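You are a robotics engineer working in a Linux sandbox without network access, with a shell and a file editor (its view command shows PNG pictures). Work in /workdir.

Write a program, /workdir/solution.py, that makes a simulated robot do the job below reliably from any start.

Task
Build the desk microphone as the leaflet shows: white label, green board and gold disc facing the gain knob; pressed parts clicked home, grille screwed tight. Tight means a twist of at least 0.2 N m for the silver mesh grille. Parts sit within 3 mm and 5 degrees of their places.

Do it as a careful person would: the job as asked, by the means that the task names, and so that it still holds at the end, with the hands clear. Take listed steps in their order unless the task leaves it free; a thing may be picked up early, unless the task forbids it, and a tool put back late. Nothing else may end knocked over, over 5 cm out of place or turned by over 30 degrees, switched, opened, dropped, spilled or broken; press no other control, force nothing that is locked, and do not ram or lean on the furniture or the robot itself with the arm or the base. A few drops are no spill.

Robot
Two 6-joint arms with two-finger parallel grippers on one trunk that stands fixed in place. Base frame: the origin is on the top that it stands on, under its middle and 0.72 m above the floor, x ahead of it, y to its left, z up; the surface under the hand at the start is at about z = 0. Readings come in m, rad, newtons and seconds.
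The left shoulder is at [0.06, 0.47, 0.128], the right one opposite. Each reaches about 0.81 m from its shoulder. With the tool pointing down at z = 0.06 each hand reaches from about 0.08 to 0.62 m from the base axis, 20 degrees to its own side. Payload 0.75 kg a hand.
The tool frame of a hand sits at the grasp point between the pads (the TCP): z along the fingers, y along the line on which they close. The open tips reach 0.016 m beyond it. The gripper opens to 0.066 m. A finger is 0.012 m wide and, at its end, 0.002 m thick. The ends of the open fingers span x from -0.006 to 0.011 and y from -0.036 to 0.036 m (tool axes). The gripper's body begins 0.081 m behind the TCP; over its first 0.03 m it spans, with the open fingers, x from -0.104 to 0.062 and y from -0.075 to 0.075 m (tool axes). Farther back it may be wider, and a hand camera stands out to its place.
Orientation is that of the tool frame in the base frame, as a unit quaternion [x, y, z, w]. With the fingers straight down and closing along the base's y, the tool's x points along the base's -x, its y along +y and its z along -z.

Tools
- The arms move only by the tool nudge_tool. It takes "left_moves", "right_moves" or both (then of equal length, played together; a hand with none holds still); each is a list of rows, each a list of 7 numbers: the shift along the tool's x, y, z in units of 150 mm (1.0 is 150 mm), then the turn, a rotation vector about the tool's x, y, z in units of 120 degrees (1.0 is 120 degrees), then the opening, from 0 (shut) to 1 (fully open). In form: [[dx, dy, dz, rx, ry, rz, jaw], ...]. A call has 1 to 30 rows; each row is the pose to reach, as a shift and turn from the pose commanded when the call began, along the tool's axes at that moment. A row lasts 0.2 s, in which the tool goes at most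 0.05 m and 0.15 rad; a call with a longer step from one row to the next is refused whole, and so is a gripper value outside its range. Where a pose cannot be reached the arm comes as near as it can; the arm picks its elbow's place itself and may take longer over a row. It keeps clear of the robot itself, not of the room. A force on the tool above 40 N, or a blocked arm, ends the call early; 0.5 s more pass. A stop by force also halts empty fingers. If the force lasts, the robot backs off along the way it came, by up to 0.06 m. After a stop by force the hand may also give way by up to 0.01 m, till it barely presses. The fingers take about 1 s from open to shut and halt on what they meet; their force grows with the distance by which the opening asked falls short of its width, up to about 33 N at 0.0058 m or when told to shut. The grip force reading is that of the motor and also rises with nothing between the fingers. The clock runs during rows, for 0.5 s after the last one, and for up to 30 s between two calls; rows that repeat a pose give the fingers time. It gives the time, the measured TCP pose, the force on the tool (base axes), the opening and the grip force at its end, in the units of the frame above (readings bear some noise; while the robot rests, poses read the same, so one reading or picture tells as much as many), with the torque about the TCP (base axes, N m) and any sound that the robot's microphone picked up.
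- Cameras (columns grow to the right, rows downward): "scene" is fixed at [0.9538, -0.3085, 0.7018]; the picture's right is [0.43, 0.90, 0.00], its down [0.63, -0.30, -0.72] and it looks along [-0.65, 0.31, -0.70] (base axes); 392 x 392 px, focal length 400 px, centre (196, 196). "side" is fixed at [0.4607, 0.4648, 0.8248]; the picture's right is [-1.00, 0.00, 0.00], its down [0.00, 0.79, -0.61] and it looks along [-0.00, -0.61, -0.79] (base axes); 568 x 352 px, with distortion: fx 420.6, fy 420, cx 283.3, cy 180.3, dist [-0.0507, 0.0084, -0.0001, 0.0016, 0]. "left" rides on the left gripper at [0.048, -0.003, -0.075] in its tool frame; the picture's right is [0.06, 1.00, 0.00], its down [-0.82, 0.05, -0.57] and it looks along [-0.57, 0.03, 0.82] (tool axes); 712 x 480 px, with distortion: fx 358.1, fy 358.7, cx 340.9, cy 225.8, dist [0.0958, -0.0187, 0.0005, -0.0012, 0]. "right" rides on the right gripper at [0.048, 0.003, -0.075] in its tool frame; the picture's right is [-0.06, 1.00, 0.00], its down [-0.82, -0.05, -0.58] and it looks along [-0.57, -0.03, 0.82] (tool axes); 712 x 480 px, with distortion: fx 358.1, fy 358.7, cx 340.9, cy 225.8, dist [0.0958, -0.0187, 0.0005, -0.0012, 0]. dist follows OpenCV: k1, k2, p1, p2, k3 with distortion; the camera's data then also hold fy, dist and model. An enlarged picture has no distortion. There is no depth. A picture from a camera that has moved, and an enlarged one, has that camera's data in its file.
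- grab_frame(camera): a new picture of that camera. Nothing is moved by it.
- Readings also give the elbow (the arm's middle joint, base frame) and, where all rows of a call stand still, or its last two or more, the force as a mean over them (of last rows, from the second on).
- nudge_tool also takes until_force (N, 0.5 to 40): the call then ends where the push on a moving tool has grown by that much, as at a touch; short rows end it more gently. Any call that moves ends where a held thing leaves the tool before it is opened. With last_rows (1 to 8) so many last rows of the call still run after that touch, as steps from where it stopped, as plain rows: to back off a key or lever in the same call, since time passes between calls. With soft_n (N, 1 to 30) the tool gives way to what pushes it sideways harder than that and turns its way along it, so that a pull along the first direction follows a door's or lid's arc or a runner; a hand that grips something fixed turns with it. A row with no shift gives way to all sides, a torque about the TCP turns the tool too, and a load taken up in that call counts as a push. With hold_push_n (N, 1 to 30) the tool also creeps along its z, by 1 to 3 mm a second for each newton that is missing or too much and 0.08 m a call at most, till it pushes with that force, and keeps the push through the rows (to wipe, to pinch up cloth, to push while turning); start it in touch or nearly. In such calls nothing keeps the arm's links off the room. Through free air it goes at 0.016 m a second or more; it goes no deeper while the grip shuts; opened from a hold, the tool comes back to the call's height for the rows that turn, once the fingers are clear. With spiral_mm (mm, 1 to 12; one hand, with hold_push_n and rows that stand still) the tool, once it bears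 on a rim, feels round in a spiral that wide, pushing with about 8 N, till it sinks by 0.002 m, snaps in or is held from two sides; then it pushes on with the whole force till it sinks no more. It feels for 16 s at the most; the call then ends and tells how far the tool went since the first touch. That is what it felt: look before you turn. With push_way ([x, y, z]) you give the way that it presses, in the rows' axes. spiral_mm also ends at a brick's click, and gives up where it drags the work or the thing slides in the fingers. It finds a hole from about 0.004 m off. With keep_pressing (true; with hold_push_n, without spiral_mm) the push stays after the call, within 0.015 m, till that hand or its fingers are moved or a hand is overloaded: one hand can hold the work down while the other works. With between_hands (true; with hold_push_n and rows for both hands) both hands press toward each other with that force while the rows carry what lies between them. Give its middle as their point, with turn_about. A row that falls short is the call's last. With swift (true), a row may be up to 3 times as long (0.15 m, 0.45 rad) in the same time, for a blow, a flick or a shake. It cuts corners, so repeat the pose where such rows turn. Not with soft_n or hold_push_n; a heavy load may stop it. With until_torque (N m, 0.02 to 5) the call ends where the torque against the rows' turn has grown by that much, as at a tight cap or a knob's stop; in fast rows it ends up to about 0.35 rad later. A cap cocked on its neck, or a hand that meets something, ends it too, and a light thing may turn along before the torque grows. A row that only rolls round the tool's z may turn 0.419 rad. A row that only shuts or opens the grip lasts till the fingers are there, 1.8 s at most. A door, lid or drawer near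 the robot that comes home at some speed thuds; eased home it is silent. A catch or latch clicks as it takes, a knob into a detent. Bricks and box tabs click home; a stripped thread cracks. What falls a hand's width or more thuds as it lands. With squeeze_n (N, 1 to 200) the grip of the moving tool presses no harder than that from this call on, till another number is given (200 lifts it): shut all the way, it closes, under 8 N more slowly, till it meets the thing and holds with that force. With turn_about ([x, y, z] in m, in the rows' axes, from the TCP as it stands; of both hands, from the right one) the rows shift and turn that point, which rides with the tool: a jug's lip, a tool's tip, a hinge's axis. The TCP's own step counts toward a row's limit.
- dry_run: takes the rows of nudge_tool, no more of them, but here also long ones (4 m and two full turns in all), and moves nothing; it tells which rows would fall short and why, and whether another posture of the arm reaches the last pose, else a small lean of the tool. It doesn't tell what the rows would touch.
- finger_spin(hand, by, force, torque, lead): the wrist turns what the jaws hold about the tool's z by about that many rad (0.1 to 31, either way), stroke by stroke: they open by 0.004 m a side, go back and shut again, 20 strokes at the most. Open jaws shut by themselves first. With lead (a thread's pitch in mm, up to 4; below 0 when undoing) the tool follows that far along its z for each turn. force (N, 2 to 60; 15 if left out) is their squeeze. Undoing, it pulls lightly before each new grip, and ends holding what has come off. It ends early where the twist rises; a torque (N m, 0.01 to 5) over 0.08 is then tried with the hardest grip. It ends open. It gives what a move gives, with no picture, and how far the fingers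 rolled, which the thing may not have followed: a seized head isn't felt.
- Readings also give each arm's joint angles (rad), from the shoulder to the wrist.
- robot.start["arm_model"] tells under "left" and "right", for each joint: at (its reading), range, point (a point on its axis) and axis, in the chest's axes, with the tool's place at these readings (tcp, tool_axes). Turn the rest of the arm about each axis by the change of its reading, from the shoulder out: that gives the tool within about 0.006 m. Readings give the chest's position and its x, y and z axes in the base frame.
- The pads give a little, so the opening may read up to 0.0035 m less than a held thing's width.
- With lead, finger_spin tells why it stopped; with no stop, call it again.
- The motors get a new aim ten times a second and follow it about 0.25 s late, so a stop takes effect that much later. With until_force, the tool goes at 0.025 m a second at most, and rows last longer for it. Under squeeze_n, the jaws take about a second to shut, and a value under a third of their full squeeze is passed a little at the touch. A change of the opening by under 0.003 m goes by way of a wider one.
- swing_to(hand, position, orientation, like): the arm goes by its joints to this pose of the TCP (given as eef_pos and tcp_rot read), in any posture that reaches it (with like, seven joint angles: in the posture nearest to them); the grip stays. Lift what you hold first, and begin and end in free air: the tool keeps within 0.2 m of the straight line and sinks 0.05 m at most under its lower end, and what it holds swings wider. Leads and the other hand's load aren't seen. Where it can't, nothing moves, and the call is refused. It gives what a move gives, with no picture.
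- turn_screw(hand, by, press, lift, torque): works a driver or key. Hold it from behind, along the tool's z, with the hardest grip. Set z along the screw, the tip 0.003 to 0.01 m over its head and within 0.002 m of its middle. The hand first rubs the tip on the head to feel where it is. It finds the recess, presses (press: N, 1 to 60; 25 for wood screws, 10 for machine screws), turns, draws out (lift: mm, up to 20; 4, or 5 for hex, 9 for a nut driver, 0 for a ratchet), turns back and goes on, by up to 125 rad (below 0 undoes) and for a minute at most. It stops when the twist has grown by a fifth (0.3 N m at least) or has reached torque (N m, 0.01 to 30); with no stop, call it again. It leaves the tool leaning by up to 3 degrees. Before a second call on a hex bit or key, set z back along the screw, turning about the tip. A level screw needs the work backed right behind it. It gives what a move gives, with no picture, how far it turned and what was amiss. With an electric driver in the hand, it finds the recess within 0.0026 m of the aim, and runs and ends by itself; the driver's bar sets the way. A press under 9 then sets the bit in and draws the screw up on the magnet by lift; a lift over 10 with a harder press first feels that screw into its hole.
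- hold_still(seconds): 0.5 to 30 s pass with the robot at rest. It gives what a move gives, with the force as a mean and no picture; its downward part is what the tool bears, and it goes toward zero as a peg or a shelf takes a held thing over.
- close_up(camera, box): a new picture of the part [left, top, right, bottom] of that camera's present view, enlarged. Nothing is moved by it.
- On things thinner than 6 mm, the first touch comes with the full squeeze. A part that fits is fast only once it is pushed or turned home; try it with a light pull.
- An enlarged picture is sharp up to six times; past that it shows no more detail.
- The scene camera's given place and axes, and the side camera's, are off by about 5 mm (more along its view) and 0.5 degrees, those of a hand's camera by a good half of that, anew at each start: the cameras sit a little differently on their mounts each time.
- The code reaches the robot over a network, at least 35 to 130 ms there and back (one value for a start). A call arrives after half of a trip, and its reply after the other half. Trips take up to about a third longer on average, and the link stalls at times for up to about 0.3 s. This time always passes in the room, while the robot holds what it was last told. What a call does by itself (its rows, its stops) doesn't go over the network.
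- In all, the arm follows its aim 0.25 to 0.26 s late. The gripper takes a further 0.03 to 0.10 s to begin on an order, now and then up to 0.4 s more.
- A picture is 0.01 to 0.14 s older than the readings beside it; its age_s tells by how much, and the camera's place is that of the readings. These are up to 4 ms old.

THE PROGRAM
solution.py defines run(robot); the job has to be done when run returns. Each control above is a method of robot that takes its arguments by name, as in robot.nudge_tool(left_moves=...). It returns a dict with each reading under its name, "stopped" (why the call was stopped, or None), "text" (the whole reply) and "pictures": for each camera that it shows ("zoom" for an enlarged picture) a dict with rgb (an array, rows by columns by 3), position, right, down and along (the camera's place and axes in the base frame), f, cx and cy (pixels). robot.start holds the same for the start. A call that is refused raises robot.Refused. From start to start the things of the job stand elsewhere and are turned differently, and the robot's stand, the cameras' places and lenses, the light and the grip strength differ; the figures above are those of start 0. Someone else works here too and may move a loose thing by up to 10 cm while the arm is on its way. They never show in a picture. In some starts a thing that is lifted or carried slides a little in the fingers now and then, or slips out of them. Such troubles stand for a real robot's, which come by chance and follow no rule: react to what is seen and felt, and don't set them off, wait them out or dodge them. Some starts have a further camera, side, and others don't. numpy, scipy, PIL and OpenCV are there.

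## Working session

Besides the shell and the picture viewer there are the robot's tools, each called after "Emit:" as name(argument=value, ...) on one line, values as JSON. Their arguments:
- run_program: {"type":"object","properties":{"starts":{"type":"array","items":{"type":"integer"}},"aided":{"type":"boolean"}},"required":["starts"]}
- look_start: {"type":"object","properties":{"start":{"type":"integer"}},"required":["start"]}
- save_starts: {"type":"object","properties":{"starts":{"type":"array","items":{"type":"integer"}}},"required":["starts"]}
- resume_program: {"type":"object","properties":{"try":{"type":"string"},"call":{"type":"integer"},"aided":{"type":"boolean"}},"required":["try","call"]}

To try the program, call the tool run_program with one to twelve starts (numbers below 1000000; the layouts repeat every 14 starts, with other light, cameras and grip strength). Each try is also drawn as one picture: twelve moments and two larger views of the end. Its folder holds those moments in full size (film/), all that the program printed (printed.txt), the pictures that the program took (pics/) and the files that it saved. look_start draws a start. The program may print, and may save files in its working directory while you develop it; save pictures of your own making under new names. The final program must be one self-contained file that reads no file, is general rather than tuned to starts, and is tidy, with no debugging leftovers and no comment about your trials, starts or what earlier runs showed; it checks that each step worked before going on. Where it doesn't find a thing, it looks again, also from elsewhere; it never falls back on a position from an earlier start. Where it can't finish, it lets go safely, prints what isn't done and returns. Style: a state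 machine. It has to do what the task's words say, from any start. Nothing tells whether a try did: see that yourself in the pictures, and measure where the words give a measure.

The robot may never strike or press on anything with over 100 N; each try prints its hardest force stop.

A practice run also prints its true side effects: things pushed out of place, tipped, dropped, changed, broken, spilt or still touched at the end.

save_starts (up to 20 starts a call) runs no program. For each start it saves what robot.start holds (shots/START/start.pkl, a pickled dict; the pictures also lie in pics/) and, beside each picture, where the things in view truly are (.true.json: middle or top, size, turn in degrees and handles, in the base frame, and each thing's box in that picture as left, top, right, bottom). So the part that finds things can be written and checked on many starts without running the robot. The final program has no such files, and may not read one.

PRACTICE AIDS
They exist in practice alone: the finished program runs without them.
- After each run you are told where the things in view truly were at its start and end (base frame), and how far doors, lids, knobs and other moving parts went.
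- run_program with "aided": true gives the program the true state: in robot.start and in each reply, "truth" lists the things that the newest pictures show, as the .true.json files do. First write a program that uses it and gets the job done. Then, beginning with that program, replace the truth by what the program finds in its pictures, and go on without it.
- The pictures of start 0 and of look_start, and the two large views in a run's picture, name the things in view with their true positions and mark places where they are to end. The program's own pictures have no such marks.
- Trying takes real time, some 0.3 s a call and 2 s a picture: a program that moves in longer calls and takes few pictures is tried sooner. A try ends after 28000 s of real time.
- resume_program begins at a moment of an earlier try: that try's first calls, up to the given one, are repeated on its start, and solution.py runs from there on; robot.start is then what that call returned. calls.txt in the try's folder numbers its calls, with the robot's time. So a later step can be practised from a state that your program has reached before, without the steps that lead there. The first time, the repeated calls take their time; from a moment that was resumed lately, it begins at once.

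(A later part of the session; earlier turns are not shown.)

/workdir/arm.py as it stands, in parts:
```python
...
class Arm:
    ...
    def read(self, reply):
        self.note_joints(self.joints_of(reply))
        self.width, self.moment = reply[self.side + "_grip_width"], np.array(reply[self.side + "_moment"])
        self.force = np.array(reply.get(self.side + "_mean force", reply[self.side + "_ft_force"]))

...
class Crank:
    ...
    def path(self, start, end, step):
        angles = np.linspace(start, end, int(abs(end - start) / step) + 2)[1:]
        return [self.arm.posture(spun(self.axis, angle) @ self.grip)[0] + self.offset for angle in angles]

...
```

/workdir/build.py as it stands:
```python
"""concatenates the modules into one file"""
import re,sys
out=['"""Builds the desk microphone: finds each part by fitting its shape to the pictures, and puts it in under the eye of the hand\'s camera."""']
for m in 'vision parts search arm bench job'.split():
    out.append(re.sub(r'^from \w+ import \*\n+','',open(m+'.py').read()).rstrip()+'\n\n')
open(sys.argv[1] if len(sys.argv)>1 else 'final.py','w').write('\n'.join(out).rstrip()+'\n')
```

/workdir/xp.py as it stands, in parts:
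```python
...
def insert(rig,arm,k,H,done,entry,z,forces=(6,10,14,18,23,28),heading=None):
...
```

```bash
cd /workdir; for s in 100 106 102 105 109 104 12 15; do echo "== $s"; grep -A40 "STATE carry" runs/046_start$s/log.txt | grep -E "REL|SAID|STATE|SETBACK|SLID|discover" | cut -c1-150; done
```

```text
== 100
41 t42 STATE carry ['knob'] right
    44 discover s0.75 n324 d -0.8 1.7 -0.9 -0.0 -0.0 0.5
  REL -0.1 -2.0 14.7 -1.0 -0.2 0.0 c0 F [-2. -4. -1.] w 0.0168 true z 14 xy [ 1. -2.] tilt 1
46 t49 STATE align ['knob'] right
46 t49 STATE enter ['knob'] right
  REL 0.1 -1.2 6.2 -0.3 -0.2 0.0 c0 F [ -8. -10.   5.] w 0.0168 true z 6 xy [ 0. -1.] tilt 0
  REL -0.1 0.6 5.0 0.2 -0.1 0.0 c0 F [2. 3. 2.] w 0.0168 true z 5 xy [0. 0.] tilt 1
  REL -0.1 0.8 3.9 -0.0 0.0 0.0 c0 F [3. 5. 4.] w 0.0168 true z 3 xy [0. 0.] tilt 1
52 t57 STATE press ['knob'] right
  REL 0.1 0.8 2.1 0.1 0.0 -0.0 c0 F [2. 2. 4.] w 0.0168 true z 2 xy [1. 1.] tilt 1
      SAID 55 heard: snap
  REL 0.2 0.6 0.1 0.2 -0.3 0.0 c0 F [-0.  1.  9.] w 0.0168 true z 0 xy [0. 0.] tilt 0
56 t61 STATE release ['knob'] right
59 t66 STATE inspect ['knob'] right
    61 discover s0.79 n317 d -0.1 -1.0 0.1 0.0 -0.1 -0.1
== 106
46 t42 STATE carry ['knob'] right
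    49 discover s0.75 n319 d 1.0 -0.1 -0.6 0.2 -0.0 -0.0
  REL 2.0 -1.7 12.7 -0.5 -0.2 0.0 c0 F [-3. -2. -1.] w 0.0168 true z 12 xy [ 1. -2.] tilt 1
51 t50 STATE align ['knob'] right
  REL -0.7 -1.5 12.6 -0.4 0.4 0.0 c0 F [-1.  0. -0.] w 0.0168 true z 12 xy [-1. -2.] tilt 0
  REL 0.1 -1.0 12.4 -0.3 0.5 0.0 c0 F [1. 1. 0.] w 0.0168 true z 12 xy [ 1. -1.] tilt 0
55 t53 STATE enter ['knob'] right
  REL 0.2 0.8 2.6 0.8 0.5 -0.0 c0 F [-3. -4.  2.] w 0.0168 true z 2 xy [-1.  0.] tilt 1
57 t55 STATE press ['knob'] right
      SAID 58 heard: snap
  REL 0.1 0.4 0.0 0.6 0.2 -0.0 c0 F [ 3.  4. 10.] w 0.0167 true z 0 xy [-0. -0.] tilt 0
59 t57 STATE release ['knob'] right
62 t62 STATE inspect ['knob'] right
    64 discover s0.77 n326 d -0.2 0.1 -0.9 0.1 -0.1 0.6
== 102
46 t43 STATE carry ['knob'] right
    49 discover s0.77 n325 d 1.2 0.0 -0.9 0.1 -0.2 0.3
  REL 1.4 -2.1 14.2 -0.9 -0.1 0.0 c0 F [-0.  1.  1.] w 0.0166 true z 14 xy [ 1. -1.] tilt 1
51 t50 STATE align ['knob'] right
  REL 1.1 -1.3 13.7 -0.8 -0.2 0.0 c0 F [1. 3. 0.] w 0.0166 true z 13 xy [ 1. -1.] tilt 0
  REL -0.1 -0.4 13.2 -0.5 0.3 0.0 c0 F [-1. -0.  0.] w 0.0166 true z 13 xy [-0. -1.] tilt 0
59 t57 STATE enter ['knob'] right
  REL 0.1 0.3 2.9 0.4 0.4 -0.0 c0 F [-3. -4.  0.] w 0.0166 true z 2 xy [0. 0.] tilt 1
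61 t59 STATE press ['knob'] right
      SAID 62 heard: snap
  REL 0.3 0.2 -0.1 0.4 0.2 -0.0 c0 F [ 6.  6. 12.] w 0.0166 true z 0 xy [0. 0.] tilt 0
63 t61 STATE release ['knob'] right
66 t66 STATE inspect ['knob'] right
    68 discover s0.80 n316 d -0.1 0.3 -0.1 -0.0 -0.2 -0.0
== 105
41 t38 STATE carry ['knob'] right
    44 discover s0.72 n317 d 0.5 0.6 -0.9 0.1 -0.2 0.4
  REL 1.9 -3.0 15.1 -0.9 -0.1 0.0 c0 F [0. 1. 1.] w 0.0167 true z 15 xy [ 2. -2.] tilt 1
46 t46 STATE align ['knob'] right
  REL 0.6 -1.0 14.0 -0.3 0.3 0.0 c0 F [-0.  0. -0.] w 0.0167 true z 14 xy [ 1. -1.] tilt 0
51 t50 STATE enter ['knob'] right
  REL 0.4 0.3 2.9 0.8 0.4 -0.0 c0 F [ 1. -0.  4.] w 0.0167 true z 2 xy [1. 0.] tilt 1
53 t53 STATE press ['knob'] right
      SAID 54 heard: snap
  REL 0.2 0.2 -0.1 0.6 -0.0 0.0 c0 F [4. 4. 7.] w 0.0167 true z -1 xy [1. 0.] tilt 1
55 t55 STATE release ['knob'] right
58 t60 STATE inspect ['knob'] right
    60 discover s0.79 n315 d 0.5 -0.6 -0.5 0.0 -0.2 -0.1
== 109
40 t41 STATE carry ['knob'] right
    43 discover s0.73 n330 d 0.1 -0.7 -0.5 -0.2 0.0 0.1
  REL 3.2 -0.1 14.3 -1.1 -0.0 0.0 c0 F [0. 1. 1.] w 0.0166 true z 14 xy [3. 0.] tilt 1
45 t48 STATE align ['knob'] right
  REL 0.6 -1.8 14.3 -1.6 -0.1 0.0 c0 F [1. 1. 0.] w 0.0166 true z 14 xy [ 0. -1.] tilt 1
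50 t53 STATE enter ['knob'] right
  REL 0.5 -0.9 5.9 -1.1 -0.1 0.0 c0 F [-6. -8.  5.] w 0.0166 true z 6 xy [-1. -0.] tilt 1
  REL -0.0 0.7 2.0 0.1 0.2 -0.0 c0 F [ 1.  1. -4.] w 0.0166 true z 2 xy [1. 0.] tilt 1
54 t58 STATE press ['knob'] right
      SAID 55 heard: snap
  REL 0.1 0.4 0.3 -0.0 0.1 0.0 c0 F [2. 3. 7.] w 0.0166 true z 0 xy [1. 0.] tilt 0
56 t60 STATE release ['knob'] right
59 t66 STATE inspect ['knob'] right
    61 discover s0.80 n326 d -0.2 0.6 -0.6 -0.2 -0.0 0.0
== 104
43 t46 STATE carry ['knob'] right
    47 discover s0.71 n222 d -1.0 -3.4 -3.0 -0.0 -0.3 -1.1
  REL -0.7 0.2 12.6 0.8 -1.2 0.0 c0 F [ 0.  2. -0.] w 0.0165 true z 11 xy [-1.  0.] tilt 1
49 t57 STATE align ['knob'] right
  REL 1.4 0.4 17.6 0.8 -1.2 0.0 c0 F [3. 3. 1.] w 0.0165 true z 16 xy [1. 1.] tilt 1
53 t61 STATE enter ['knob'] right
  REL -0.7 -0.8 3.1 0.9 0.1 -0.0 c0 F [-2. -4.  2.] w 0.0165 true z 2 xy [-0. -0.] tilt 1
55 t64 STATE press ['knob'] right
      SAID 56 heard: snap
  REL -0.5 -0.8 0.9 1.3 0.5 -0.0 c0 F [-3. -4.  3.] w 0.0165 true z 0 xy [-0. -0.] tilt 1
57 t65 STATE release ['knob'] right
60 t71 STATE inspect ['knob'] right
    62 discover s0.67 n338 d 0.2 0.2 -0.7 0.1 -0.2 -0.2
== 12
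41 t38 STATE carry ['knob'] right
    44 discover s0.76 n315 d -0.2 1.9 -0.4 0.5 -0.2 0.2
  REL -0.2 -1.0 13.7 -0.5 -0.3 0.0 c0 F [-2. -3. -0.] w 0.0168 true z 13 xy [-1. -1.] tilt 0
46 t45 STATE align ['knob'] right
46 t45 STATE enter ['knob'] right
  REL -0.2 -0.0 4.4 0.3 0.1 -0.0 c0 F [-3. -5.  1.] w 0.0168 true z 4 xy [-0. -0.] tilt 1
  REL 0.1 0.4 1.1 0.3 -0.2 0.0 c0 F [1. 2. 3.] w 0.0168 true z 1 xy [-0. -0.] tilt 1
50 t50 STATE press ['knob'] right
      SAID 51 heard: snap
  REL 0.2 -0.0 -0.3 -0.0 -0.1 0.0 c0 F [ 2.  3. 12.] w 0.0168 true z 0 xy [-0. -0.] tilt 0
52 t52 STATE release ['knob'] right
55 t57 STATE inspect ['knob'] right
    57 discover s0.83 n310 d -0.2 -1.0 -0.0 0.4 -0.2 0.0
== 15
44 t44 STATE carry ['knob'] right
    47 discover s0.57 n289 d -3.5 -0.4 -0.9 -0.1 -0.2 -0.0
  REL -2.5 0.4 13.0 -0.0 -0.2 0.0 c0 F [-3. -2. -1.] w 0.0165 true z 12 xy [-2.  0.] tilt 1
49 t53 STATE align ['knob'] right
  REL 1.1 -1.0 15.2 -0.5 -1.2 0.0 c0 F [ 0. -0.  1.] w 0.0165 true z 14 xy [ 1. -0.] tilt 1
  REL 1.5 -0.6 15.6 -0.3 -1.2 0.0 c0 F [4. 4. 0.] w 0.0165 true z 15 xy [ 1. -0.] tilt 1
56 t59 STATE enter ['knob'] right
  REL -0.8 -0.9 5.3 -0.3 -0.0 0.0 c0 F [-3. -3.  3.] w 0.0165 true z 4 xy [ 0. -0.] tilt 1
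      SAID 59 heard: snap
  REL -1.7 -1.2 1.6 -0.6 0.3 0.0 c0 F [2. 4. 6.] w 0.0165 true z 0 xy [ 0. -0.] tilt 1
60 t64 STATE press ['knob'] right
60 t64 STATE release ['knob'] right
63 t70 STATE inspect ['knob'] right
    65 discover s0.68 n357 d -0.2 0.4 -0.5 0.1 -0.1 -0.2
```

```bash
cd /workdir && mkdir -p bak/v7 && cp vision.py parts.py search.py arm.py bench.py job.py bak/v7/ && python3 build.py solution.py && cp solution.py bak/v7/solution.py && python3 -c "
import ast,re
s=open('solution.py').read(); ast.parse(s); print(len(s.splitlines()),'lines'); print(s[:1200])
names=set(re.findall(r'def (\w+)',s))|set(re.findall(r'^([A-Z_]+) ?[=,]',s,re.M))
print('unused:',[n for n in names if len(re.findall(r'\b'+n+r'\b',s))<2])
"
```

```text
1995 lines
"""Builds the desk microphone: finds each part by fitting its shape to the pictures, and puts it in under the eye of the hand's camera."""
import re
from itertools import product
from typing import NamedTuple

import cv2
import numpy as np
from scipy.ndimage import distance_transform_edt, maximum_filter, uniform_filter1d
from scipy.spatial import ConvexHull
from scipy.spatial.transform import Rotation

MM = 0.001
DEG = np.pi / 180
UP = np.array([0.0, 0.0, 1.0])


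# ---------------------------------------------------------------- rigid poses

def pose(position=(0, 0, 0), rotation=None):
    T = np.eye(4)
    T[:3, 3] = position
    if rotation is not None:
        T[:3, :3] = rotation
    return T


def turn(vector):
    return Rotation.from_rotvec(vector).as_matrix()


def turn_vector(R):
    return Rotation.from_matrix(R).as_rotvec()


def upright(position, yaw=0.0):
    return pose(position, turn(UP * yaw))


def inverse(T):
    return pose(-T[:3, :3].T @ T[:3, 3], T[:3, :3].T)


def carry(T, points):
    return np.asarray(points) @ T[:3, :3].T + T[:3, 3]


def nudged(T, step):
    """T shifted by step[:3] and turned about its own origin by step[3:], both in base axes."""
    ret
unused: []
```

Emit:
run_program(starts=[112,113,114,115,116,117,118,119,120,121,122,123])

```text
start 112: the program ran to its end; ended at 281 s after 225 calls; force stops 0; side effects: none; picture: runs/047_start112/film.png
truly, at the start (base frame, m): microphone desk stand middle [0.36, -0.074, 0.037], turned 136.0 degrees; blue body tube middle [0.584, -0.18, 0.032], turned 136.0 degrees; gold trim ring middle [0.315, 0.081, 0.012], turned 136.0 degrees; red foam windscreen middle [0.247, 0.148, 0.036], turned 136.0 degrees; orange gain knob middle [0.509, -0.107, 0.014], turned 136.0 degrees; black shock mount middle [0.446, -0.186, 0.023], turned 136.0 degrees; microphone chassis middle [0.514, -0.252, 0.056], turned 136.0 degrees; gold microphone capsule middle [0.246, 0.01, 0.027], turned 136.0 degrees; silver mesh grille middle [0.178, 0.076, 0.036], turned 136.0 degrees; leaflet middle [0.199, -0.284, 0.133], turned 129.0 degrees; microphone kit board middle [0.388, -0.045, 0.004], turned 136.0 degrees
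truly, at the end (base frame, m): microphone desk stand middle [0.359, -0.074, 0.037], turned 136.0 degrees; blue body tube middle [0.584, -0.181, 0.032], turned 136.0 degrees; gold trim ring middle [0.315, 0.081, 0.012], turned 136.0 degrees; red foam windscreen middle [0.247, 0.147, 0.036], turned 136.0 degrees; orange gain knob middle [0.387, -0.046, 0.032], turned 148.0 degrees; black shock mount middle [0.359, -0.074, 0.073], turned -137.0 degrees; microphone chassis middle [0.514, -0.252, 0.056], turned 136.0 degrees; gold microphone capsule middle [0.245, 0.009, 0.027], turned 136.0 degrees; silver mesh grille middle [0.177, 0.076, 0.036], turned 136.0 degrees; leaflet middle [0.199, -0.284, 0.133], turned 129.0 degrees; orange t-shirt middle [0.573, -0.514, 0.028], its own corners (two of the hem, then the upper outer ends) [[0.684, -0.469, 0.002], [0.53, -0.476, 0.001], [0.558, -0.475, 0.017], [0.657, -0.544, 0.001]], the middle of its top edge [0.509, -0.546, 0.006], 21% lying open
The gain knob is in place.
Setback: the right arm was stopped on its way
Setback: the shock mount doesn't go home
The shock mount is 0.4 mm beside and 0.8 mm above its place, and leans 0.1 degrees.
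Setback: the shock mount isn't home
Setback: the shock mount doesn't go home
The shock mount is 0.3 mm beside and 0.8 mm above its place, and leans 0.1 degrees.
Setback: the shock mount isn't home
Setback: the shock mount doesn't go home
The shock mount is 0.4 mm beside and 0.8 mm above its place, and leans 0.1 degrees.
Setback: the shock mount isn't home
Setback: the shock mount doesn't go home
The shock mount is 0.3 mm beside and 0.8 mm above its place, and leans 0.1 degrees.
Setback: the shock mount isn't home
Not done: shock mount, chassis, body tube, trim ring, capsule, mesh grille, foam windscreen

start 113: the simulator could not run this start; take another

start 114: the program ran to its end; ended at 631 s after 386 calls; force stops 0; side effects: none; picture: runs/047_start114/film.png
truly, at the start (base frame, m): microphone desk stand middle [0.361, -0.073, 0.037], turned 135.0 degrees; blue body tube middle [0.584, -0.182, 0.032], turned 135.0 degrees; gold trim ring middle [0.318, 0.082, 0.012], turned 135.0 degrees; red foam windscreen middle [0.25, 0.149, 0.036], turned 135.0 degrees; orange gain knob middle [0.509, -0.108, 0.014], turned 135.0 degrees; black shock mount middle [0.446, -0.186, 0.023], turned 135.0 degrees; microphone chassis middle [0.513, -0.253, 0.056], turned 135.0 degrees; gold microphone capsule middle [0.247, 0.011, 0.027], turned 135.0 degrees; silver mesh grille middle [0.18, 0.078, 0.036], turned 135.0 degrees; leaflet middle [0.218, -0.3, 0.133], turned 138.0 degrees; microphone kit board middle [0.389, -0.045, 0.004], turned 135.0 degrees; orange t-shirt middle [0.573, -0.514, 0.028], its own corners (two of the hem, then the upper outer ends) [[0.684, -0.469, 0.002], [0.53, -0.476, 0.001], [0.558, -0.475, 0.017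], [0.657, -0.544, 0.001]], the middle of its top edge [0.509, -0.546, 0.006], 21% lying open
truly, at the end (base frame, m): microphone desk stand middle [0.36, -0.074, 0.037], turned 135.0 degrees; blue body tube middle [0.36, -0.074, 0.124], turned 173.0 degrees; gold trim ring middle [0.36, -0.073, 0.154], turned -133.0 degrees; red foam windscreen middle [0.36, -0.074, 0.198], turned -90.0 degrees; orange gain knob middle [0.388, -0.046, 0.032], turned 148.0 degrees; black shock mount middle [0.36, -0.074, 0.073], turned 136.0 degrees; microphone chassis middle [0.36, -0.074, 0.126], turned 134.0 degrees; gold microphone capsule middle [0.36, -0.074, 0.187], turned 134.0 degrees; silver mesh grille middle [0.36, -0.074, 0.188], turned 68.0 degrees; leaflet middle [0.218, -0.3, 0.133], turned 138.0 degrees; orange t-shirt middle [0.573, -0.514, 0.028], its own corners (two of the hem, then the upper outer ends) [[0.684, -0.469, 0.002], [0.53, -0.476, 0.001], [0.558, -0.475, 0.017], [0.657, -0.544, 0.001]], the middle of its top edge [0.509, -0.546, 0.006], 21% lying open
The gain knob is 2.7 mm beside and 1.9 mm above its place, and leans 2.4 degrees.
The gain knob is in place.
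The shock mount is 0.3 mm beside and 0.9 mm above its place, and leans 0.1 degrees.
The shock mount is in place.
The chassis is 0.0 mm beside and 0.8 mm above its place, and leans 0.4 degrees.
The chassis is in place.
The body tube is 0.7 mm beside and -0.1 mm above its place, and leans 0.1 degrees.
The body tube is in place.
The trim ring is 0.5 mm beside and 0.1 mm above its place, and leans 0.5 degrees.
The trim ring is in place.
The capsule is 0.6 mm beside and -0.5 mm above its place, and leans 0.2 degrees.
The capsule is in place.
The mesh grille is 0.5 mm beside and 3.0 mm above its place, and leans 0.8 degrees.
The twist reads 0.46 N m.
The mesh grille is 1.0 mm beside and -0.8 mm above its place, and leans 0.7 degrees.
The mesh grille is in place.
The foam windscreen is 0.7 mm beside and 0.6 mm above its place, and leans 0.7 degrees.
The foam windscreen is in place.
The microphone is built.

start 115: the program ran to its end; ended at 603 s after 392 calls; force stops 0; side effects: none; picture: runs/047_start115/film.png
truly, at the start (base frame, m): microphone desk stand middle [0.368, -0.073, 0.037], turned 132.0 degrees; blue body tube middle [0.585, -0.194, 0.032], turned 132.0 degrees; gold trim ring middle [0.333, 0.084, 0.012], turned 132.0 degrees; red foam windscreen middle [0.269, 0.155, 0.036], turned 132.0 degrees; orange gain knob middle [0.514, -0.116, 0.014], turned 132.0 degrees; black shock mount middle [0.447, -0.19, 0.023], turned 132.0 degrees; microphone chassis middle [0.511, -0.261, 0.056], turned 132.0 degrees; gold microphone capsule middle [0.259, 0.017, 0.027], turned 132.0 degrees; silver mesh grille middle [0.195, 0.087, 0.036], turned 132.0 degrees; leaflet middle [0.166, -0.277, 0.133], turned 144.0 degrees; microphone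 kit board middle [0.397, -0.046, 0.004], turned 132.0 degrees; orange t-shirt middle [0.573, -0.514, 0.028], its own corners (two of the hem, then the upper outer ends) [[0.684, -0.469, 0.002], [0.53, -0.476, 0.001], [0.558, -0.475, 0.017], [0.657, -0.544, 0.001]], the middle of its top edge [0.509, -0.546, 0.006], 21% lying open
truly, at the end (base frame, m): microphone desk stand middle [0.367, -0.075, 0.037], turned 132.0 degrees; blue body tube middle [0.366, -0.075, 0.124], turned 158.0 degrees; gold trim ring middle [0.366, -0.074, 0.154], turned -133.0 degrees; red foam windscreen middle [0.366, -0.075, 0.198], turned -3.0 degrees; orange gain knob middle [0.397, -0.048, 0.032], turned 146.0 degrees; black shock mount middle [0.367, -0.075, 0.073], turned 132.0 degrees; microphone chassis middle [0.367, -0.075, 0.126], turned 132.0 degrees; gold microphone capsule middle [0.367, -0.075, 0.187], turned 131.0 degrees; silver mesh grille middle [0.367, -0.075, 0.188], turned 66.0 degrees; orange t-shirt middle [0.573, -0.514, 0.028], its own corners (two of the hem, then the upper outer ends) [[0.684, -0.469, 0.002], [0.53, -0.476, 0.001], [0.558, -0.475, 0.017], [0.657, -0.544, 0.001]], the middle of its top edge [0.509, -0.546, 0.006], 21% lying open; leaflet middle [0.166, -0.277, 0.133], turned 144.0 degrees
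The gain knob is 0.4 mm beside and 0.3 mm above its place, and leans 0.9 degrees.
The gain knob is in place.
The shock mount is 0.2 mm beside and 1.0 mm above its place, and leans 0.1 degrees.
The shock mount is in place.
The chassis is 0.1 mm beside and 0.6 mm above its place, and leans 0.3 degrees.
The chassis is in place.
The body tube is 0.6 mm beside and -0.3 mm above its place, and leans 0.6 degrees.
The body tube is in place.
The trim ring is 0.8 mm beside and 0.1 mm above its place, and leans 0.5 degrees.
The trim ring is in place.
The capsule is 0.6 mm beside and -0.5 mm above its place, and leans 0.3 degrees.
The capsule is in place.
The mesh grille is 0.5 mm beside and 2.6 mm above its place, and leans 0.4 degrees.
The twist reads 0.48 N m.
The mesh grille is 1.3 mm beside and -1.3 mm above its place, and leans 0.6 degrees.
The mesh grille is in place.
The foam windscreen is 0.4 mm beside and 1.3 mm above its place, and leans 0.5 degrees.
The foam windscreen is in place.
The microphone is built.

start 116: the simulator could not run this start; take another

start 117: the simulator could not run this start; take another

start 118: the program ran to its end; ended at 629 s after 416 calls; force stops 0; side effects: none; picture: runs/047_start118/film.png
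truly, at the start (base frame, m): microphone desk stand middle [0.293, 0.001, 0.037], turned 44.0 degrees; blue body tube middle [0.18, -0.22, 0.032], turned 44.0 degrees; gold trim ring middle [0.449, 0.041, 0.012], turned 44.0 degrees; red foam windscreen middle [0.518, 0.107, 0.036], turned 44.0 degrees; orange gain knob middle [0.255, -0.147, 0.014], turned 44.0 degrees; black shock mount middle [0.179, -0.082, 0.023], turned 44.0 degrees; microphone chassis middle [0.11, -0.148, 0.056], turned 44.0 degrees; gold microphone capsule middle [0.38, 0.113, 0.027], turned 44.0 degrees; silver mesh grille middle [0.448, 0.179, 0.036], turned 44.0 degrees; leaflet middle [0.165, 0.273, 0.133], turned 38.0 degrees; microphone kit board middle [0.321, -0.028, 0.004], turned 44.0 degrees; folded purple t-shirt middle [0.502, 0.461, 0.031], turned 46.0 degrees
truly, at the end (base frame, m): microphone desk stand middle [0.293, 0.0, 0.037], turned 44.0 degrees; blue body tube middle [0.293, 0.0, 0.124], turned -168.0 degrees; gold trim ring middle [0.293, 0.0, 0.154], turned 42.0 degrees; red foam windscreen middle [0.293, 0.0, 0.198], turned -22.0 degrees; orange gain knob middle [0.32, -0.029, 0.032], turned -59.0 degrees; black shock mount middle [0.293, 0.0, 0.073], turned 44.0 degrees; microphone chassis middle [0.293, 0.0, 0.126], turned 43.0 degrees; gold microphone capsule middle [0.293, 0.0, 0.187], turned 43.0 degrees; silver mesh grille middle [0.293, 0.0, 0.188], turned -62.0 degrees; folded purple t-shirt middle [0.502, 0.461, 0.031], turned 46.0 degrees; teal t-shirt middle [0.341, 0.633, 0.028], its own corners (two of the hem, then the upper outer ends) [[0.296, 0.744, 0.002], [0.303, 0.589, 0.001], [0.302, 0.618, 0.017], [0.371, 0.717, 0.001]], the middle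 of its top edge [0.374, 0.568, 0.006], 21% lying open; folded purple t-shirt middle [0.503, 0.453, 0.01], turned 44.0 degrees; leaflet middle [0.165, 0.273, 0.133], turned 38.0 degrees
The gain knob is 1.5 mm beside and 1.3 mm above its place, and leans 1.5 degrees.
The gain knob is in place.
The shock mount is 0.3 mm beside and 0.8 mm above its place, and leans 0.2 degrees.
The shock mount is in place.
The chassis is 0.1 mm beside and 0.3 mm above its place, and leans 0.2 degrees.
The chassis is in place.
The body tube is 0.7 mm beside and -0.3 mm above its place, and leans 0.2 degrees.
The body tube is in place.
The trim ring is 0.7 mm beside and 0.2 mm above its place, and leans 0.3 degrees.
The trim ring is in place.
The capsule is 0.4 mm beside and 0.4 mm above its place, and leans 1.2 degrees.
The capsule is in place.
The mesh grille is 1.0 mm beside and 2.0 mm above its place, and leans 0.9 degrees.
The twist reads 0.45 N m.
The mesh grille is 0.9 mm beside and 0.1 mm above its place, and leans 0.4 degrees.
The mesh grille is in place.
Setback: the foam windscreen isn't where it was
The foam windscreen is 0.9 mm beside and 0.7 mm above its place, and leans 0.9 degrees.
The foam windscreen is in place.
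The microphone is built.

start 119: the simulator could not run this start; take another

start 120: the program ran to its end; ended at 194 s after 148 calls; force stops 0; side effects: none; picture: runs/047_start120/film.png
truly, at the start (base frame, m): microphone desk stand middle [0.364, -0.072, 0.037], turned 134.0 degrees; blue body tube middle [0.586, -0.185, 0.032], turned 134.0 degrees; gold trim ring middle [0.324, 0.084, 0.012], turned 134.0 degrees; red foam windscreen middle [0.257, 0.152, 0.036], turned 134.0 degrees; orange gain knob middle [0.512, -0.109, 0.014], turned 134.0 degrees; black shock mount middle [0.448, -0.186, 0.023], turned 134.0 degrees; microphone chassis middle [0.514, -0.254, 0.056], turned 134.0 degrees; gold microphone capsule middle [0.252, 0.014, 0.027], turned 134.0 degrees; silver mesh grille middle [0.186, 0.082, 0.036], turned 134.0 degrees; leaflet middle [0.166, -0.277, 0.133], turned 149.0 degrees; microphone kit board middle [0.393, -0.044, 0.004], turned 134.0 degrees
truly, at the end (base frame, m): microphone desk stand middle [0.364, -0.072, 0.037], turned 134.0 degrees; blue body tube middle [0.586, -0.192, 0.032], turned 136.0 degrees; gold trim ring middle [0.324, 0.084, 0.012], turned 134.0 degrees; red foam windscreen middle [0.257, 0.152, 0.036], turned 134.0 degrees; orange gain knob middle [0.6, -0.126, 0.014], turned 78.0 degrees; black shock mount middle [0.448, -0.186, 0.023], turned 134.0 degrees; microphone chassis middle [0.514, -0.254, 0.056], turned 134.0 degrees; gold microphone capsule middle [0.252, 0.014, 0.027], turned 134.0 degrees; silver mesh grille middle [0.186, 0.082, 0.036], turned 134.0 degrees; leaflet middle [0.18, -0.26, 0.133], turned 148.0 degrees; orange t-shirt middle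 [0.573, -0.514, 0.028], its own corners (two of the hem, then the upper outer ends) [[0.684, -0.469, 0.002], [0.53, -0.476, 0.001], [0.558, -0.475, 0.017], [0.657, -0.544, 0.001]], the middle of its top edge [0.509, -0.546, 0.006], 21% lying open
Setback: the camera has lost the gain knob
Setback: the gain knob isn't where it was
Setback: the right arm was stopped on its way
Setback: the right arm was stopped on its way
Setback: the fingers have missed the gain knob
Setback: the fingers have missed the gain knob
Setback: the fingers have missed the gain knob
Setback: the fingers have missed the gain knob
Setback: the fingers have missed the gain knob
Not done: gain knob, shock mount, chassis, body tube, trim ring, capsule, mesh grille, foam windscreen

start 121: the program ran to its end; ended at 649 s after 409 calls; force stops 0; side effects: none; picture: runs/047_start121/film.png
truly, at the start (base frame, m): microphone desk stand middle [0.298, 0.011, 0.037], turned 45.0 degrees; blue body tube middle [0.187, -0.211, 0.032], turned 45.0 degrees; gold trim ring middle [0.453, 0.053, 0.012], turned 45.0 degrees; red foam windscreen middle [0.521, 0.12, 0.036], turned 45.0 degrees; orange gain knob middle [0.261, -0.137, 0.014], turned 45.0 degrees; black shock mount middle [0.184, -0.073, 0.023], turned 45.0 degrees; microphone chassis middle [0.117, -0.14, 0.056], turned 45.0 degrees; gold microphone capsule middle [0.383, 0.124, 0.027], turned 45.0 degrees; silver mesh grille middle [0.45, 0.191, 0.036], turned 45.0 degrees; leaflet middle [0.164, 0.267, 0.133], turned 34.0 degrees; microphone kit board middle [0.326, -0.017, 0.004], turned 45.0 degrees; folded purple t-shirt middle [0.502, 0.461, 0.031], turned 46.0 degrees; folded purple t-shirt middle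 [0.503, 0.453, 0.01], turned 44.0 degrees
truly, at the end (base frame, m): microphone desk stand middle [0.297, 0.012, 0.037], turned 44.0 degrees; blue body tube middle [0.297, 0.013, 0.124], turned -101.0 degrees; gold trim ring middle [0.298, 0.012, 0.154], turned 45.0 degrees; red foam windscreen middle [0.297, 0.012, 0.198], turned 14.0 degrees; orange gain knob middle [0.325, -0.017, 0.032], turned -59.0 degrees; black shock mount middle [0.297, 0.012, 0.073], turned 44.0 degrees; microphone chassis middle [0.297, 0.012, 0.126], turned 44.0 degrees; gold microphone capsule middle [0.297, 0.012, 0.187], turned 45.0 degrees; silver mesh grille middle [0.297, 0.012, 0.188], turned -51.0 degrees; folded purple t-shirt middle [0.502, 0.461, 0.031], turned 46.0 degrees; teal t-shirt middle [0.341, 0.633, 0.028], its own corners (two of the hem, then the upper outer ends) [[0.296, 0.744, 0.002], [0.303, 0.589, 0.001], [0.302, 0.618, 0.017], [0.371, 0.717, 0.001]], the middle of its top edge [0.374, 0.568, 0.006], 21% lying open; folded purple t-shirt middle [0.503, 0.453, 0.01], turned 44.0 degrees; leaflet middle [0.164, 0.267, 0.133], turned 34.0 degrees
The gain knob is 1.8 mm beside and 1.7 mm above its place, and leans 1.9 degrees.
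The gain knob is in place.
The shock mount is 0.3 mm beside and 0.9 mm above its place, and leans 0.0 degrees.
The shock mount is in place.
The chassis is 0.2 mm beside and 0.5 mm above its place, and leans 0.3 degrees.
The chassis is in place.
The body tube is 0.8 mm beside and 0.0 mm above its place, and leans 0.1 degrees.
The body tube is in place.
The trim ring is 0.2 mm beside and 0.4 mm above its place, and leans 0.1 degrees.
The trim ring is in place.
The capsule is 0.7 mm beside and -0.2 mm above its place, and leans 0.2 degrees.
The capsule is in place.
The mesh grille is 1.0 mm beside and 2.4 mm above its place, and leans 0.5 degrees.
The twist reads 0.46 N m.
The mesh grille is 1.4 mm beside and -1.1 mm above its place, and leans 0.3 degrees.
The mesh grille is in place.
The foam windscreen is 0.5 mm beside and 0.3 mm above its place, and leans 0.4 degrees.
The foam windscreen is in place.
The microphone is built.

start 122: the program ran to its end; ended at 231 s after 200 calls; force stops 0; side effects: none; picture: runs/047_start122/film.png
truly, at the start (base frame, m): microphone desk stand middle [0.295, 0.008, 0.037], turned 44.0 degrees; blue body tube middle [0.183, -0.214, 0.032], turned 44.0 degrees; gold trim ring middle [0.451, 0.048, 0.012], turned 44.0 degrees; red foam windscreen middle [0.519, 0.114, 0.036], turned 44.0 degrees; orange gain knob middle [0.258, -0.14, 0.014], turned 44.0 degrees; black shock mount middle [0.181, -0.076, 0.023], turned 44.0 degrees; microphone chassis middle [0.113, -0.142, 0.056], turned 44.0 degrees; gold microphone capsule middle [0.382, 0.12, 0.027], turned 44.0 degrees; silver mesh grille middle [0.45, 0.186, 0.036], turned 44.0 degrees; leaflet middle [0.165, 0.26, 0.133], turned 36.0 degrees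; microphone kit board middle [0.323, -0.021, 0.004], turned 44.0 degrees; folded purple t-shirt middle [0.502, 0.461, 0.031], turned 46.0 degrees; folded purple t-shirt middle [0.503, 0.453, 0.01], turned 44.0 degrees
truly, at the end (base frame, m): microphone desk stand middle [0.295, 0.007, 0.037], turned 44.0 degrees; blue body tube middle [0.183, -0.214, 0.032], turned 44.0 degrees; gold trim ring middle [0.451, 0.048, 0.012], turned 44.0 degrees; red foam windscreen middle [0.519, 0.114, 0.036], turned 44.0 degrees; orange gain knob middle [0.322, -0.022, 0.032], turned -47.0 degrees; black shock mount middle [0.181, -0.076, 0.023], turned 44.0 degrees; microphone chassis middle [0.113, -0.142, 0.056], turned 44.0 degrees; gold microphone capsule middle [0.381, 0.119, 0.027], turned 44.0 degrees; silver mesh grille middle [0.449, 0.186, 0.036], turned 44.0 degrees; folded purple t-shirt middle [0.502, 0.461, 0.031], turned 46.0 degrees; teal t-shirt middle [0.341, 0.633, 0.028], its own corners (two of the hem, then the upper outer ends) [[0.296, 0.744, 0.002], [0.303, 0.589, 0.001], [0.302, 0.618, 0.017], [0.371, 0.717, 0.001]], the middle of its top edge [0.374, 0.568, 0.006], 21% lying open; folded purple t-shirt middle [0.503, 0.453, 0.01], turned 44.0 degrees; leaflet middle [0.165, 0.26, 0.133], turned 36.0 degrees
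Setback: the gain knob doesn't go home
The gain knob is 1.6 mm beside and 1.3 mm above its place, and leans 1.5 degrees.
Setback: the gain knob isn't home
Setback: the gain knob doesn't go home
The gain knob is 1.5 mm beside and 1.2 mm above its place, and leans 1.5 degrees.
Setback: the gain knob isn't home
Setback: the gain knob doesn't go home
The gain knob is 1.6 mm beside and 1.3 mm above its place, and leans 1.5 degrees.
Setback: the gain knob isn't home
Setback: the gain knob doesn't go home
The gain knob is 1.5 mm beside and 1.2 mm above its place, and leans 1.6 degrees.
Setback: the gain knob isn't home
Setback: the gain knob doesn't go home
Not done: gain knob, shock mount, chassis, body tube, trim ring, capsule, mesh grille, foam windscreen

start 123: the program ran to its end; ended at 614 s after 392 calls; force stops 0; side effects: none; picture: runs/047_start123/film.png
truly, at the start (base frame, m): microphone desk stand middle [0.351, -0.066, 0.037], turned 135.0 degrees; blue body tube middle [0.573, -0.178, 0.032], turned 135.0 degrees; gold trim ring middle [0.31, 0.089, 0.012], turned 135.0 degrees; red foam windscreen middle [0.243, 0.157, 0.036], turned 135.0 degrees; orange gain knob middle [0.499, -0.103, 0.014], turned 135.0 degrees; black shock mount middle [0.435, -0.18, 0.023], turned 135.0 degrees; microphone chassis middle [0.502, -0.248, 0.056], turned 135.0 degrees; gold microphone capsule middle [0.239, 0.019, 0.027], turned 135.0 degrees; silver mesh grille middle [0.172, 0.087, 0.036], turned 135.0 degrees; leaflet middle [0.234, -0.312, 0.133], turned 139.0 degrees; microphone kit board middle [0.38, -0.038, 0.004], turned 135.0 degrees
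truly, at the end (base frame, m): microphone desk stand middle [0.35, -0.068, 0.037], turned 134.0 degrees; blue body tube middle [0.35, -0.068, 0.124], turned 58.0 degrees; gold trim ring middle [0.35, -0.068, 0.154], turned -124.0 degrees; red foam windscreen middle [0.351, -0.068, 0.198], turned -93.0 degrees; orange gain knob middle [0.379, -0.04, 0.032], turned 148.0 degrees; black shock mount middle [0.35, -0.068, 0.073], turned 135.0 degrees; microphone chassis middle [0.35, -0.068, 0.126], turned 135.0 degrees; gold microphone capsule middle [0.35, -0.068, 0.187], turned 133.0 degrees; silver mesh grille middle [0.35, -0.068, 0.188], turned 70.0 degrees; leaflet middle [0.234, -0.312, 0.133], turned 139.0 degrees; orange t-shirt middle [0.573, -0.514, 0.028], its own corners (two of the hem, then the upper outer ends) [[0.684, -0.469, 0.002], [0.53, -0.476, 0.001], [0.558, -0.475, 0.017], [0.657, -0.544, 0.001]], the middle of its top edge [0.509, -0.546, 0.006], 21% lying open
The gain knob is 0.5 mm beside and 0.2 mm above its place, and leans 0.9 degrees.
The gain knob is in place.
The shock mount is 0.4 mm beside and 0.9 mm above its place, and leans 0.2 degrees.
The shock mount is in place.
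The chassis is 0.0 mm beside and 0.2 mm above its place, and leans 0.1 degrees.
The chassis is in place.
The body tube is 0.6 mm beside and -0.1 mm above its place, and leans 0.1 degrees.
The body tube is in place.
The trim ring is 0.5 mm beside and 0.5 mm above its place, and leans 0.3 degrees.
The trim ring is in place.
The capsule is 0.3 mm beside and 0.7 mm above its place, and leans 0.6 degrees.
The capsule is in place.
The mesh grille is 1.3 mm beside and 2.4 mm above its place, and leans 0.3 degrees.
The twist reads 0.50 N m.
The mesh grille is 1.1 mm beside and -1.0 mm above its place, and leans 0.1 degrees.
The mesh grille is in place.
Setback: the foam windscreen doesn't slide down
The foam windscreen is 0.8 mm beside and 1.3 mm above its place, and leans 1.0 degrees.
The foam windscreen is in place.
The microphone is built.
```

```bash
cd /workdir; ls runs/047_start122 runs/047_start122/pics | head -30; sed -n 1,200p runs/047_start122/calls.txt | cut -c1-200 | sed -n 40,90p
```

```text
runs/047_start122:
calls.txt
film
film.png
pics
printed.txt
solution.py

runs/047_start122/pics:
000_left.json
000_left.png
000_right.json
000_right.png
000_scene.json
000_scene.png
000_side.json
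000_side.png
004_zoom.json
004_zoom.png
005_zoom.json
005_zoom.png
006_zoom.json
006_zoom.png
007_zoom.json
007_zoom.png
008_zoom.json
008_zoom.png
009_zoom.json
009_zoom.png
010_zoom.json
40 43.9 s nudge_tool
41 45.9 s nudge_tool
42 45.9 s close_up
43 52.2 s nudge_tool
44 52.9 s nudge_tool
45 53.0 s close_up
46 53.2 s close_up
47 56.4 s nudge_tool
48 56.4 s close_up
49 57.9 s nudge_tool
50 58.9 s nudge_tool
51 60.1 s nudge_tool
52 61.1 s nudge_tool
53 61.2 s close_up
54 62.5 s nudge_tool
55 62.6 s close_up
56 64.2 s nudge_tool
57 65.1 s nudge_tool
58 66.1 s nudge_tool
59 67.1 s nudge_tool
60 67.2 s close_up
61 69.3 s nudge_tool
62 69.4 s close_up
63 71.4 s nudge_tool
64 71.5 s close_up
65 72.9 s nudge_tool
66 73.9 s nudge_tool
67 74.0 s close_up
68 75.4 s nudge_tool
69 76.4 s nudge_tool
70 76.4 s close_up
71 77.8 s nudge_tool
72 77.9 s close_up
73 80.2 s nudge_tool
74 80.3 s close_up
75 82.3 s nudge_tool
76 82.4 s close_up
77 84.4 s nudge_tool
78 84.5 s close_up
79 86.5 s nudge_tool
80 86.6 s close_up
81 88.6 s nudge_tool
82 88.7 s close_up
83 90.8 s nudge_tool
84 90.9 s close_up
85 92.8 s nudge_tool
86 92.9 s close_up
87 94.5 s nudge_tool
88 96.3 s nudge_tool
89 98.6 s nudge_tool
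90 101.4 s nudge_tool
```

```bash
cd /workdir && cat > solution.py <<'E'
import sys; sys.path.insert(0,'/workdir')
import devrun
def run(robot): devrun.run(robot,until=125)
E
```

```text
(no output)
```

Emit:
run_program(starts=[112,120,122], aided=true)

```text
start 112: the program ran to its end; ended at 134 s after 125 calls; force stops 0; side effects: dm frame is still touched; picture: runs/048_start112/film.png
truly, at the start (base frame, m): microphone desk stand middle [0.36, -0.074, 0.037], turned 136.0 degrees; blue body tube middle [0.584, -0.18, 0.032], turned 136.0 degrees; gold trim ring middle [0.315, 0.081, 0.012], turned 136.0 degrees; red foam windscreen middle [0.247, 0.148, 0.036], turned 136.0 degrees; orange gain knob middle [0.509, -0.107, 0.014], turned 136.0 degrees; black shock mount middle [0.446, -0.186, 0.023], turned 136.0 degrees; microphone chassis middle [0.514, -0.252, 0.056], turned 136.0 degrees; gold microphone capsule middle [0.246, 0.01, 0.027], turned 136.0 degrees; silver mesh grille middle [0.178, 0.076, 0.036], turned 136.0 degrees; leaflet middle [0.199, -0.284, 0.133], turned 129.0 degrees; microphone kit board middle [0.388, -0.045, 0.004], turned 136.0 degrees
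truly, at the end (base frame, m): microphone desk stand middle [0.36, -0.074, 0.037], turned 136.0 degrees; blue body tube middle [0.584, -0.18, 0.032], turned 136.0 degrees; gold trim ring middle [0.315, 0.081, 0.012], turned 136.0 degrees; red foam windscreen middle [0.247, 0.148, 0.036], turned 136.0 degrees; orange gain knob middle [0.388, -0.045, 0.032], turned 149.0 degrees; black shock mount middle [0.36, -0.074, 0.073], turned 137.0 degrees; microphone chassis middle [0.361, -0.074, 0.145], turned 136.0 degrees; gold microphone capsule middle [0.246, 0.01, 0.027], turned 136.0 degrees; silver mesh grille middle [0.178, 0.076, 0.036], turned 136.0 degrees; microphone kit board middle [0.388, -0.045, 0.004], turned 136.0 degrees; leaflet middle [0.199, -0.284, 0.133], turned 129.0 degrees
The gain knob is 3.1 mm beside and 2.3 mm above its place, and leans 3.0 degrees.
The gain knob is in place.
The shock mount is 0.2 mm beside and 0.9 mm above its place, and leans 0.1 degrees.
The shock mount is in place.
^^^^^^^^^^^
  File "/workdir/arm.py", line 289, in step
    self.send([start + change * (i + 1) / rows for i in range(rows)])
    ~~~~~~~~~^^^^^^^^^^^^^^^^^^^^^^^^^^^^^^^^^^^^^^^^^^^^^^^^^^^^^^^^
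  File "/workdir/arm.py", line 239, in send
    reply = self.rig.call("nudge_tool", **{self.side + "_moves": rows}, **options)
  File "/workdir/arm.py", line 402, in call
    reply = getattr(self.robot, name)(**arguments)
  File "/workdir/devrun.py", line 36, in f
    if G['n']>=G.get('until',1e9): raise KeyError('enough')
                                   ^^^^^^^^^^^^^^^^^^^^^^^^
KeyError: 'enough'

calls 125 sim 134 real 336

start 120: the program ran to its end; ended at 135 s after 125 calls; force stops 0; side effects: none; picture: runs/048_start120/film.png
truly, at the start (base frame, m): microphone desk stand middle [0.364, -0.072, 0.037], turned 134.0 degrees; blue body tube middle [0.586, -0.185, 0.032], turned 134.0 degrees; gold trim ring middle [0.324, 0.084, 0.012], turned 134.0 degrees; red foam windscreen middle [0.257, 0.152, 0.036], turned 134.0 degrees; orange gain knob middle [0.512, -0.109, 0.014], turned 134.0 degrees; black shock mount middle [0.448, -0.186, 0.023], turned 134.0 degrees; microphone chassis middle [0.514, -0.254, 0.056], turned 134.0 degrees; gold microphone capsule middle [0.252, 0.014, 0.027], turned 134.0 degrees; silver mesh grille middle [0.186, 0.082, 0.036], turned 134.0 degrees; leaflet middle [0.166, -0.277, 0.133], turned 149.0 degrees; microphone kit board middle [0.393, -0.044, 0.004], turned 134.0 degrees
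truly, at the end (base frame, m): microphone desk stand middle [0.364, -0.073, 0.037], turned 134.0 degrees; blue body tube middle [0.586, -0.185, 0.032], turned 134.0 degrees; gold trim ring middle [0.324, 0.084, 0.012], turned 134.0 degrees; red foam windscreen middle [0.257, 0.152, 0.036], turned 134.0 degrees; orange gain knob middle [0.393, -0.045, 0.032], turned 148.0 degrees; black shock mount middle [0.364, -0.073, 0.073], turned 134.0 degrees; microphone chassis middle [0.516, -0.254, 0.056], turned 130.0 degrees; gold microphone capsule middle [0.252, 0.014, 0.027], turned 134.0 degrees; silver mesh grille middle [0.186, 0.082, 0.036], turned 134.0 degrees; leaflet middle [0.166, -0.277, 0.133], turned 149.0 degrees; orange t-shirt middle [0.573, -0.514, 0.028], its own corners (two of the hem, then the upper outer ends) [[0.684, -0.469, 0.002], [0.53, -0.476, 0.001], [0.558, -0.475, 0.017], [0.657, -0.544, 0.001]], the middle of its top edge [0.509, -0.546, 0.006], 21% lying open
The gain knob is 0.7 mm beside and 0.4 mm above its place, and leans 1.1 degrees.
The gain knob is in place.
The shock mount is 0.5 mm beside and 0.9 mm above its place, and leans 0.0 degrees.
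The shock mount is in place.
Setback: the right arm was stopped on its way
", line 294, in view
    picture = self.rig.look(camera, points, margin)
  File "/workdir/arm.py", line 429, in look
    data = self.call("close_up", camera=camera, box=self.box_around(camera, points, margin))["pictures"]["zoom"]
           ~~~~~~~~~^^^^^^^^^^^^^^^^^^^^^^^^^^^^^^^^^^^^^^^^^^^^^^^^^^^^^^^^^^^^^^^^^^^^^^^^
  File "/workdir/arm.py", line 402, in call
    reply = getattr(self.robot, name)(**arguments)
  File "/workdir/devrun.py", line 36, in f
    if G['n']>=G.get('until',1e9): raise KeyError('enough')
                                   ^^^^^^^^^^^^^^^^^^^^^^^^
KeyError: 'enough'

calls 125 sim 135 real 323

start 122: the program ran to its end; ended at 157 s after 125 calls; force stops 0; side effects: none; picture: runs/048_start122/film.png
truly, at the start (base frame, m): microphone desk stand middle [0.295, 0.008, 0.037], turned 44.0 degrees; blue body tube middle [0.183, -0.214, 0.032], turned 44.0 degrees; gold trim ring middle [0.451, 0.048, 0.012], turned 44.0 degrees; red foam windscreen middle [0.519, 0.114, 0.036], turned 44.0 degrees; orange gain knob middle [0.258, -0.14, 0.014], turned 44.0 degrees; black shock mount middle [0.181, -0.076, 0.023], turned 44.0 degrees; microphone chassis middle [0.113, -0.142, 0.056], turned 44.0 degrees; gold microphone capsule middle [0.382, 0.12, 0.027], turned 44.0 degrees; silver mesh grille middle [0.45, 0.186, 0.036], turned 44.0 degrees; leaflet middle [0.165, 0.26, 0.133], turned 36.0 degrees; microphone kit board middle [0.323, -0.021, 0.004], turned 44.0 degrees; folded purple t-shirt middle [0.502, 0.461, 0.031], turned 46.0 degrees; folded purple t-shirt middle [0.503, 0.453, 0.01], turned 44.0 degrees
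truly, at the end (base frame, m): microphone desk stand middle [0.295, 0.008, 0.037], turned 44.0 degrees; blue body tube middle [0.183, -0.214, 0.032], turned 44.0 degrees; gold trim ring middle [0.451, 0.048, 0.012], turned 44.0 degrees; red foam windscreen middle [0.519, 0.114, 0.036], turned 44.0 degrees; orange gain knob middle [0.323, -0.021, 0.032], turned -65.0 degrees; black shock mount middle [0.295, 0.008, 0.073], turned 45.0 degrees; microphone chassis middle [0.113, -0.142, 0.056], turned 44.0 degrees; gold microphone capsule middle [0.382, 0.12, 0.027], turned 44.0 degrees; silver mesh grille middle [0.45, 0.186, 0.036], turned 44.0 degrees; orange t-shirt middle [-0.16, -0.22, 0.028], its own corners (two of the hem, then the upper outer ends) [[-0.115, -0.331, 0.002], [-0.122, -0.176, 0.001], [-0.121, -0.205, 0.017], [-0.19, -0.304, 0.001]], the middle of its top edge [-0.193, -0.156, 0.006], 21% lying open; microphone kit board middle [0.323, -0.021, 0.004], turned 44.0 degrees; folded purple t-shirt middle [0.502, 0.461, 0.031], turned 46.0 degrees; teal t-shirt middle [0.341, 0.633, 0.028], its own corners (two of the hem, then the upper outer ends) [[0.296, 0.744, 0.002], [0.303, 0.589, 0.001], [0.302, 0.618, 0.017], [0.371, 0.717, 0.001]], the middle of its top edge [0.374, 0.568, 0.006], 21% lying open; folded purple t-shirt middle [0.503, 0.453, 0.01], turned 44.0 degrees; leaflet middle [0.165, 0.26, 0.133], turned 36.0 degrees
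The gain knob is 1.5 mm beside and 1.4 mm above its place, and leans 1.5 degrees.
The gain knob is in place.
The shock mount is 0.2 mm beside and 0.9 mm above its place, and leans 0.2 degrees.
The shock mount is in place.
^^^^^^^^^^^^^^^^^^^^^^^^^^^^^^^^^^^
  File "/workdir/arm.py", line 262, in track
    if not self.send(aims + [aims[-1]] * 2 + [path[-1]]):
           ~~~~~~~~~^^^^^^^^^^^^^^^^^^^^^^^^^^^^^^^^^^^^
  File "/workdir/arm.py", line 239, in send
    reply = self.rig.call("nudge_tool", **{self.side + "_moves": rows}, **options)
  File "/workdir/arm.py", line 402, in call
    reply = getattr(self.robot, name)(**arguments)
  File "/workdir/devrun.py", line 36, in f
    if G['n']>=G.get('until',1e9): raise KeyError('enough')
                                   ^^^^^^^^^^^^^^^^^^^^^^^^
KeyError: 'enough'

calls 125 sim 157 real 379
```

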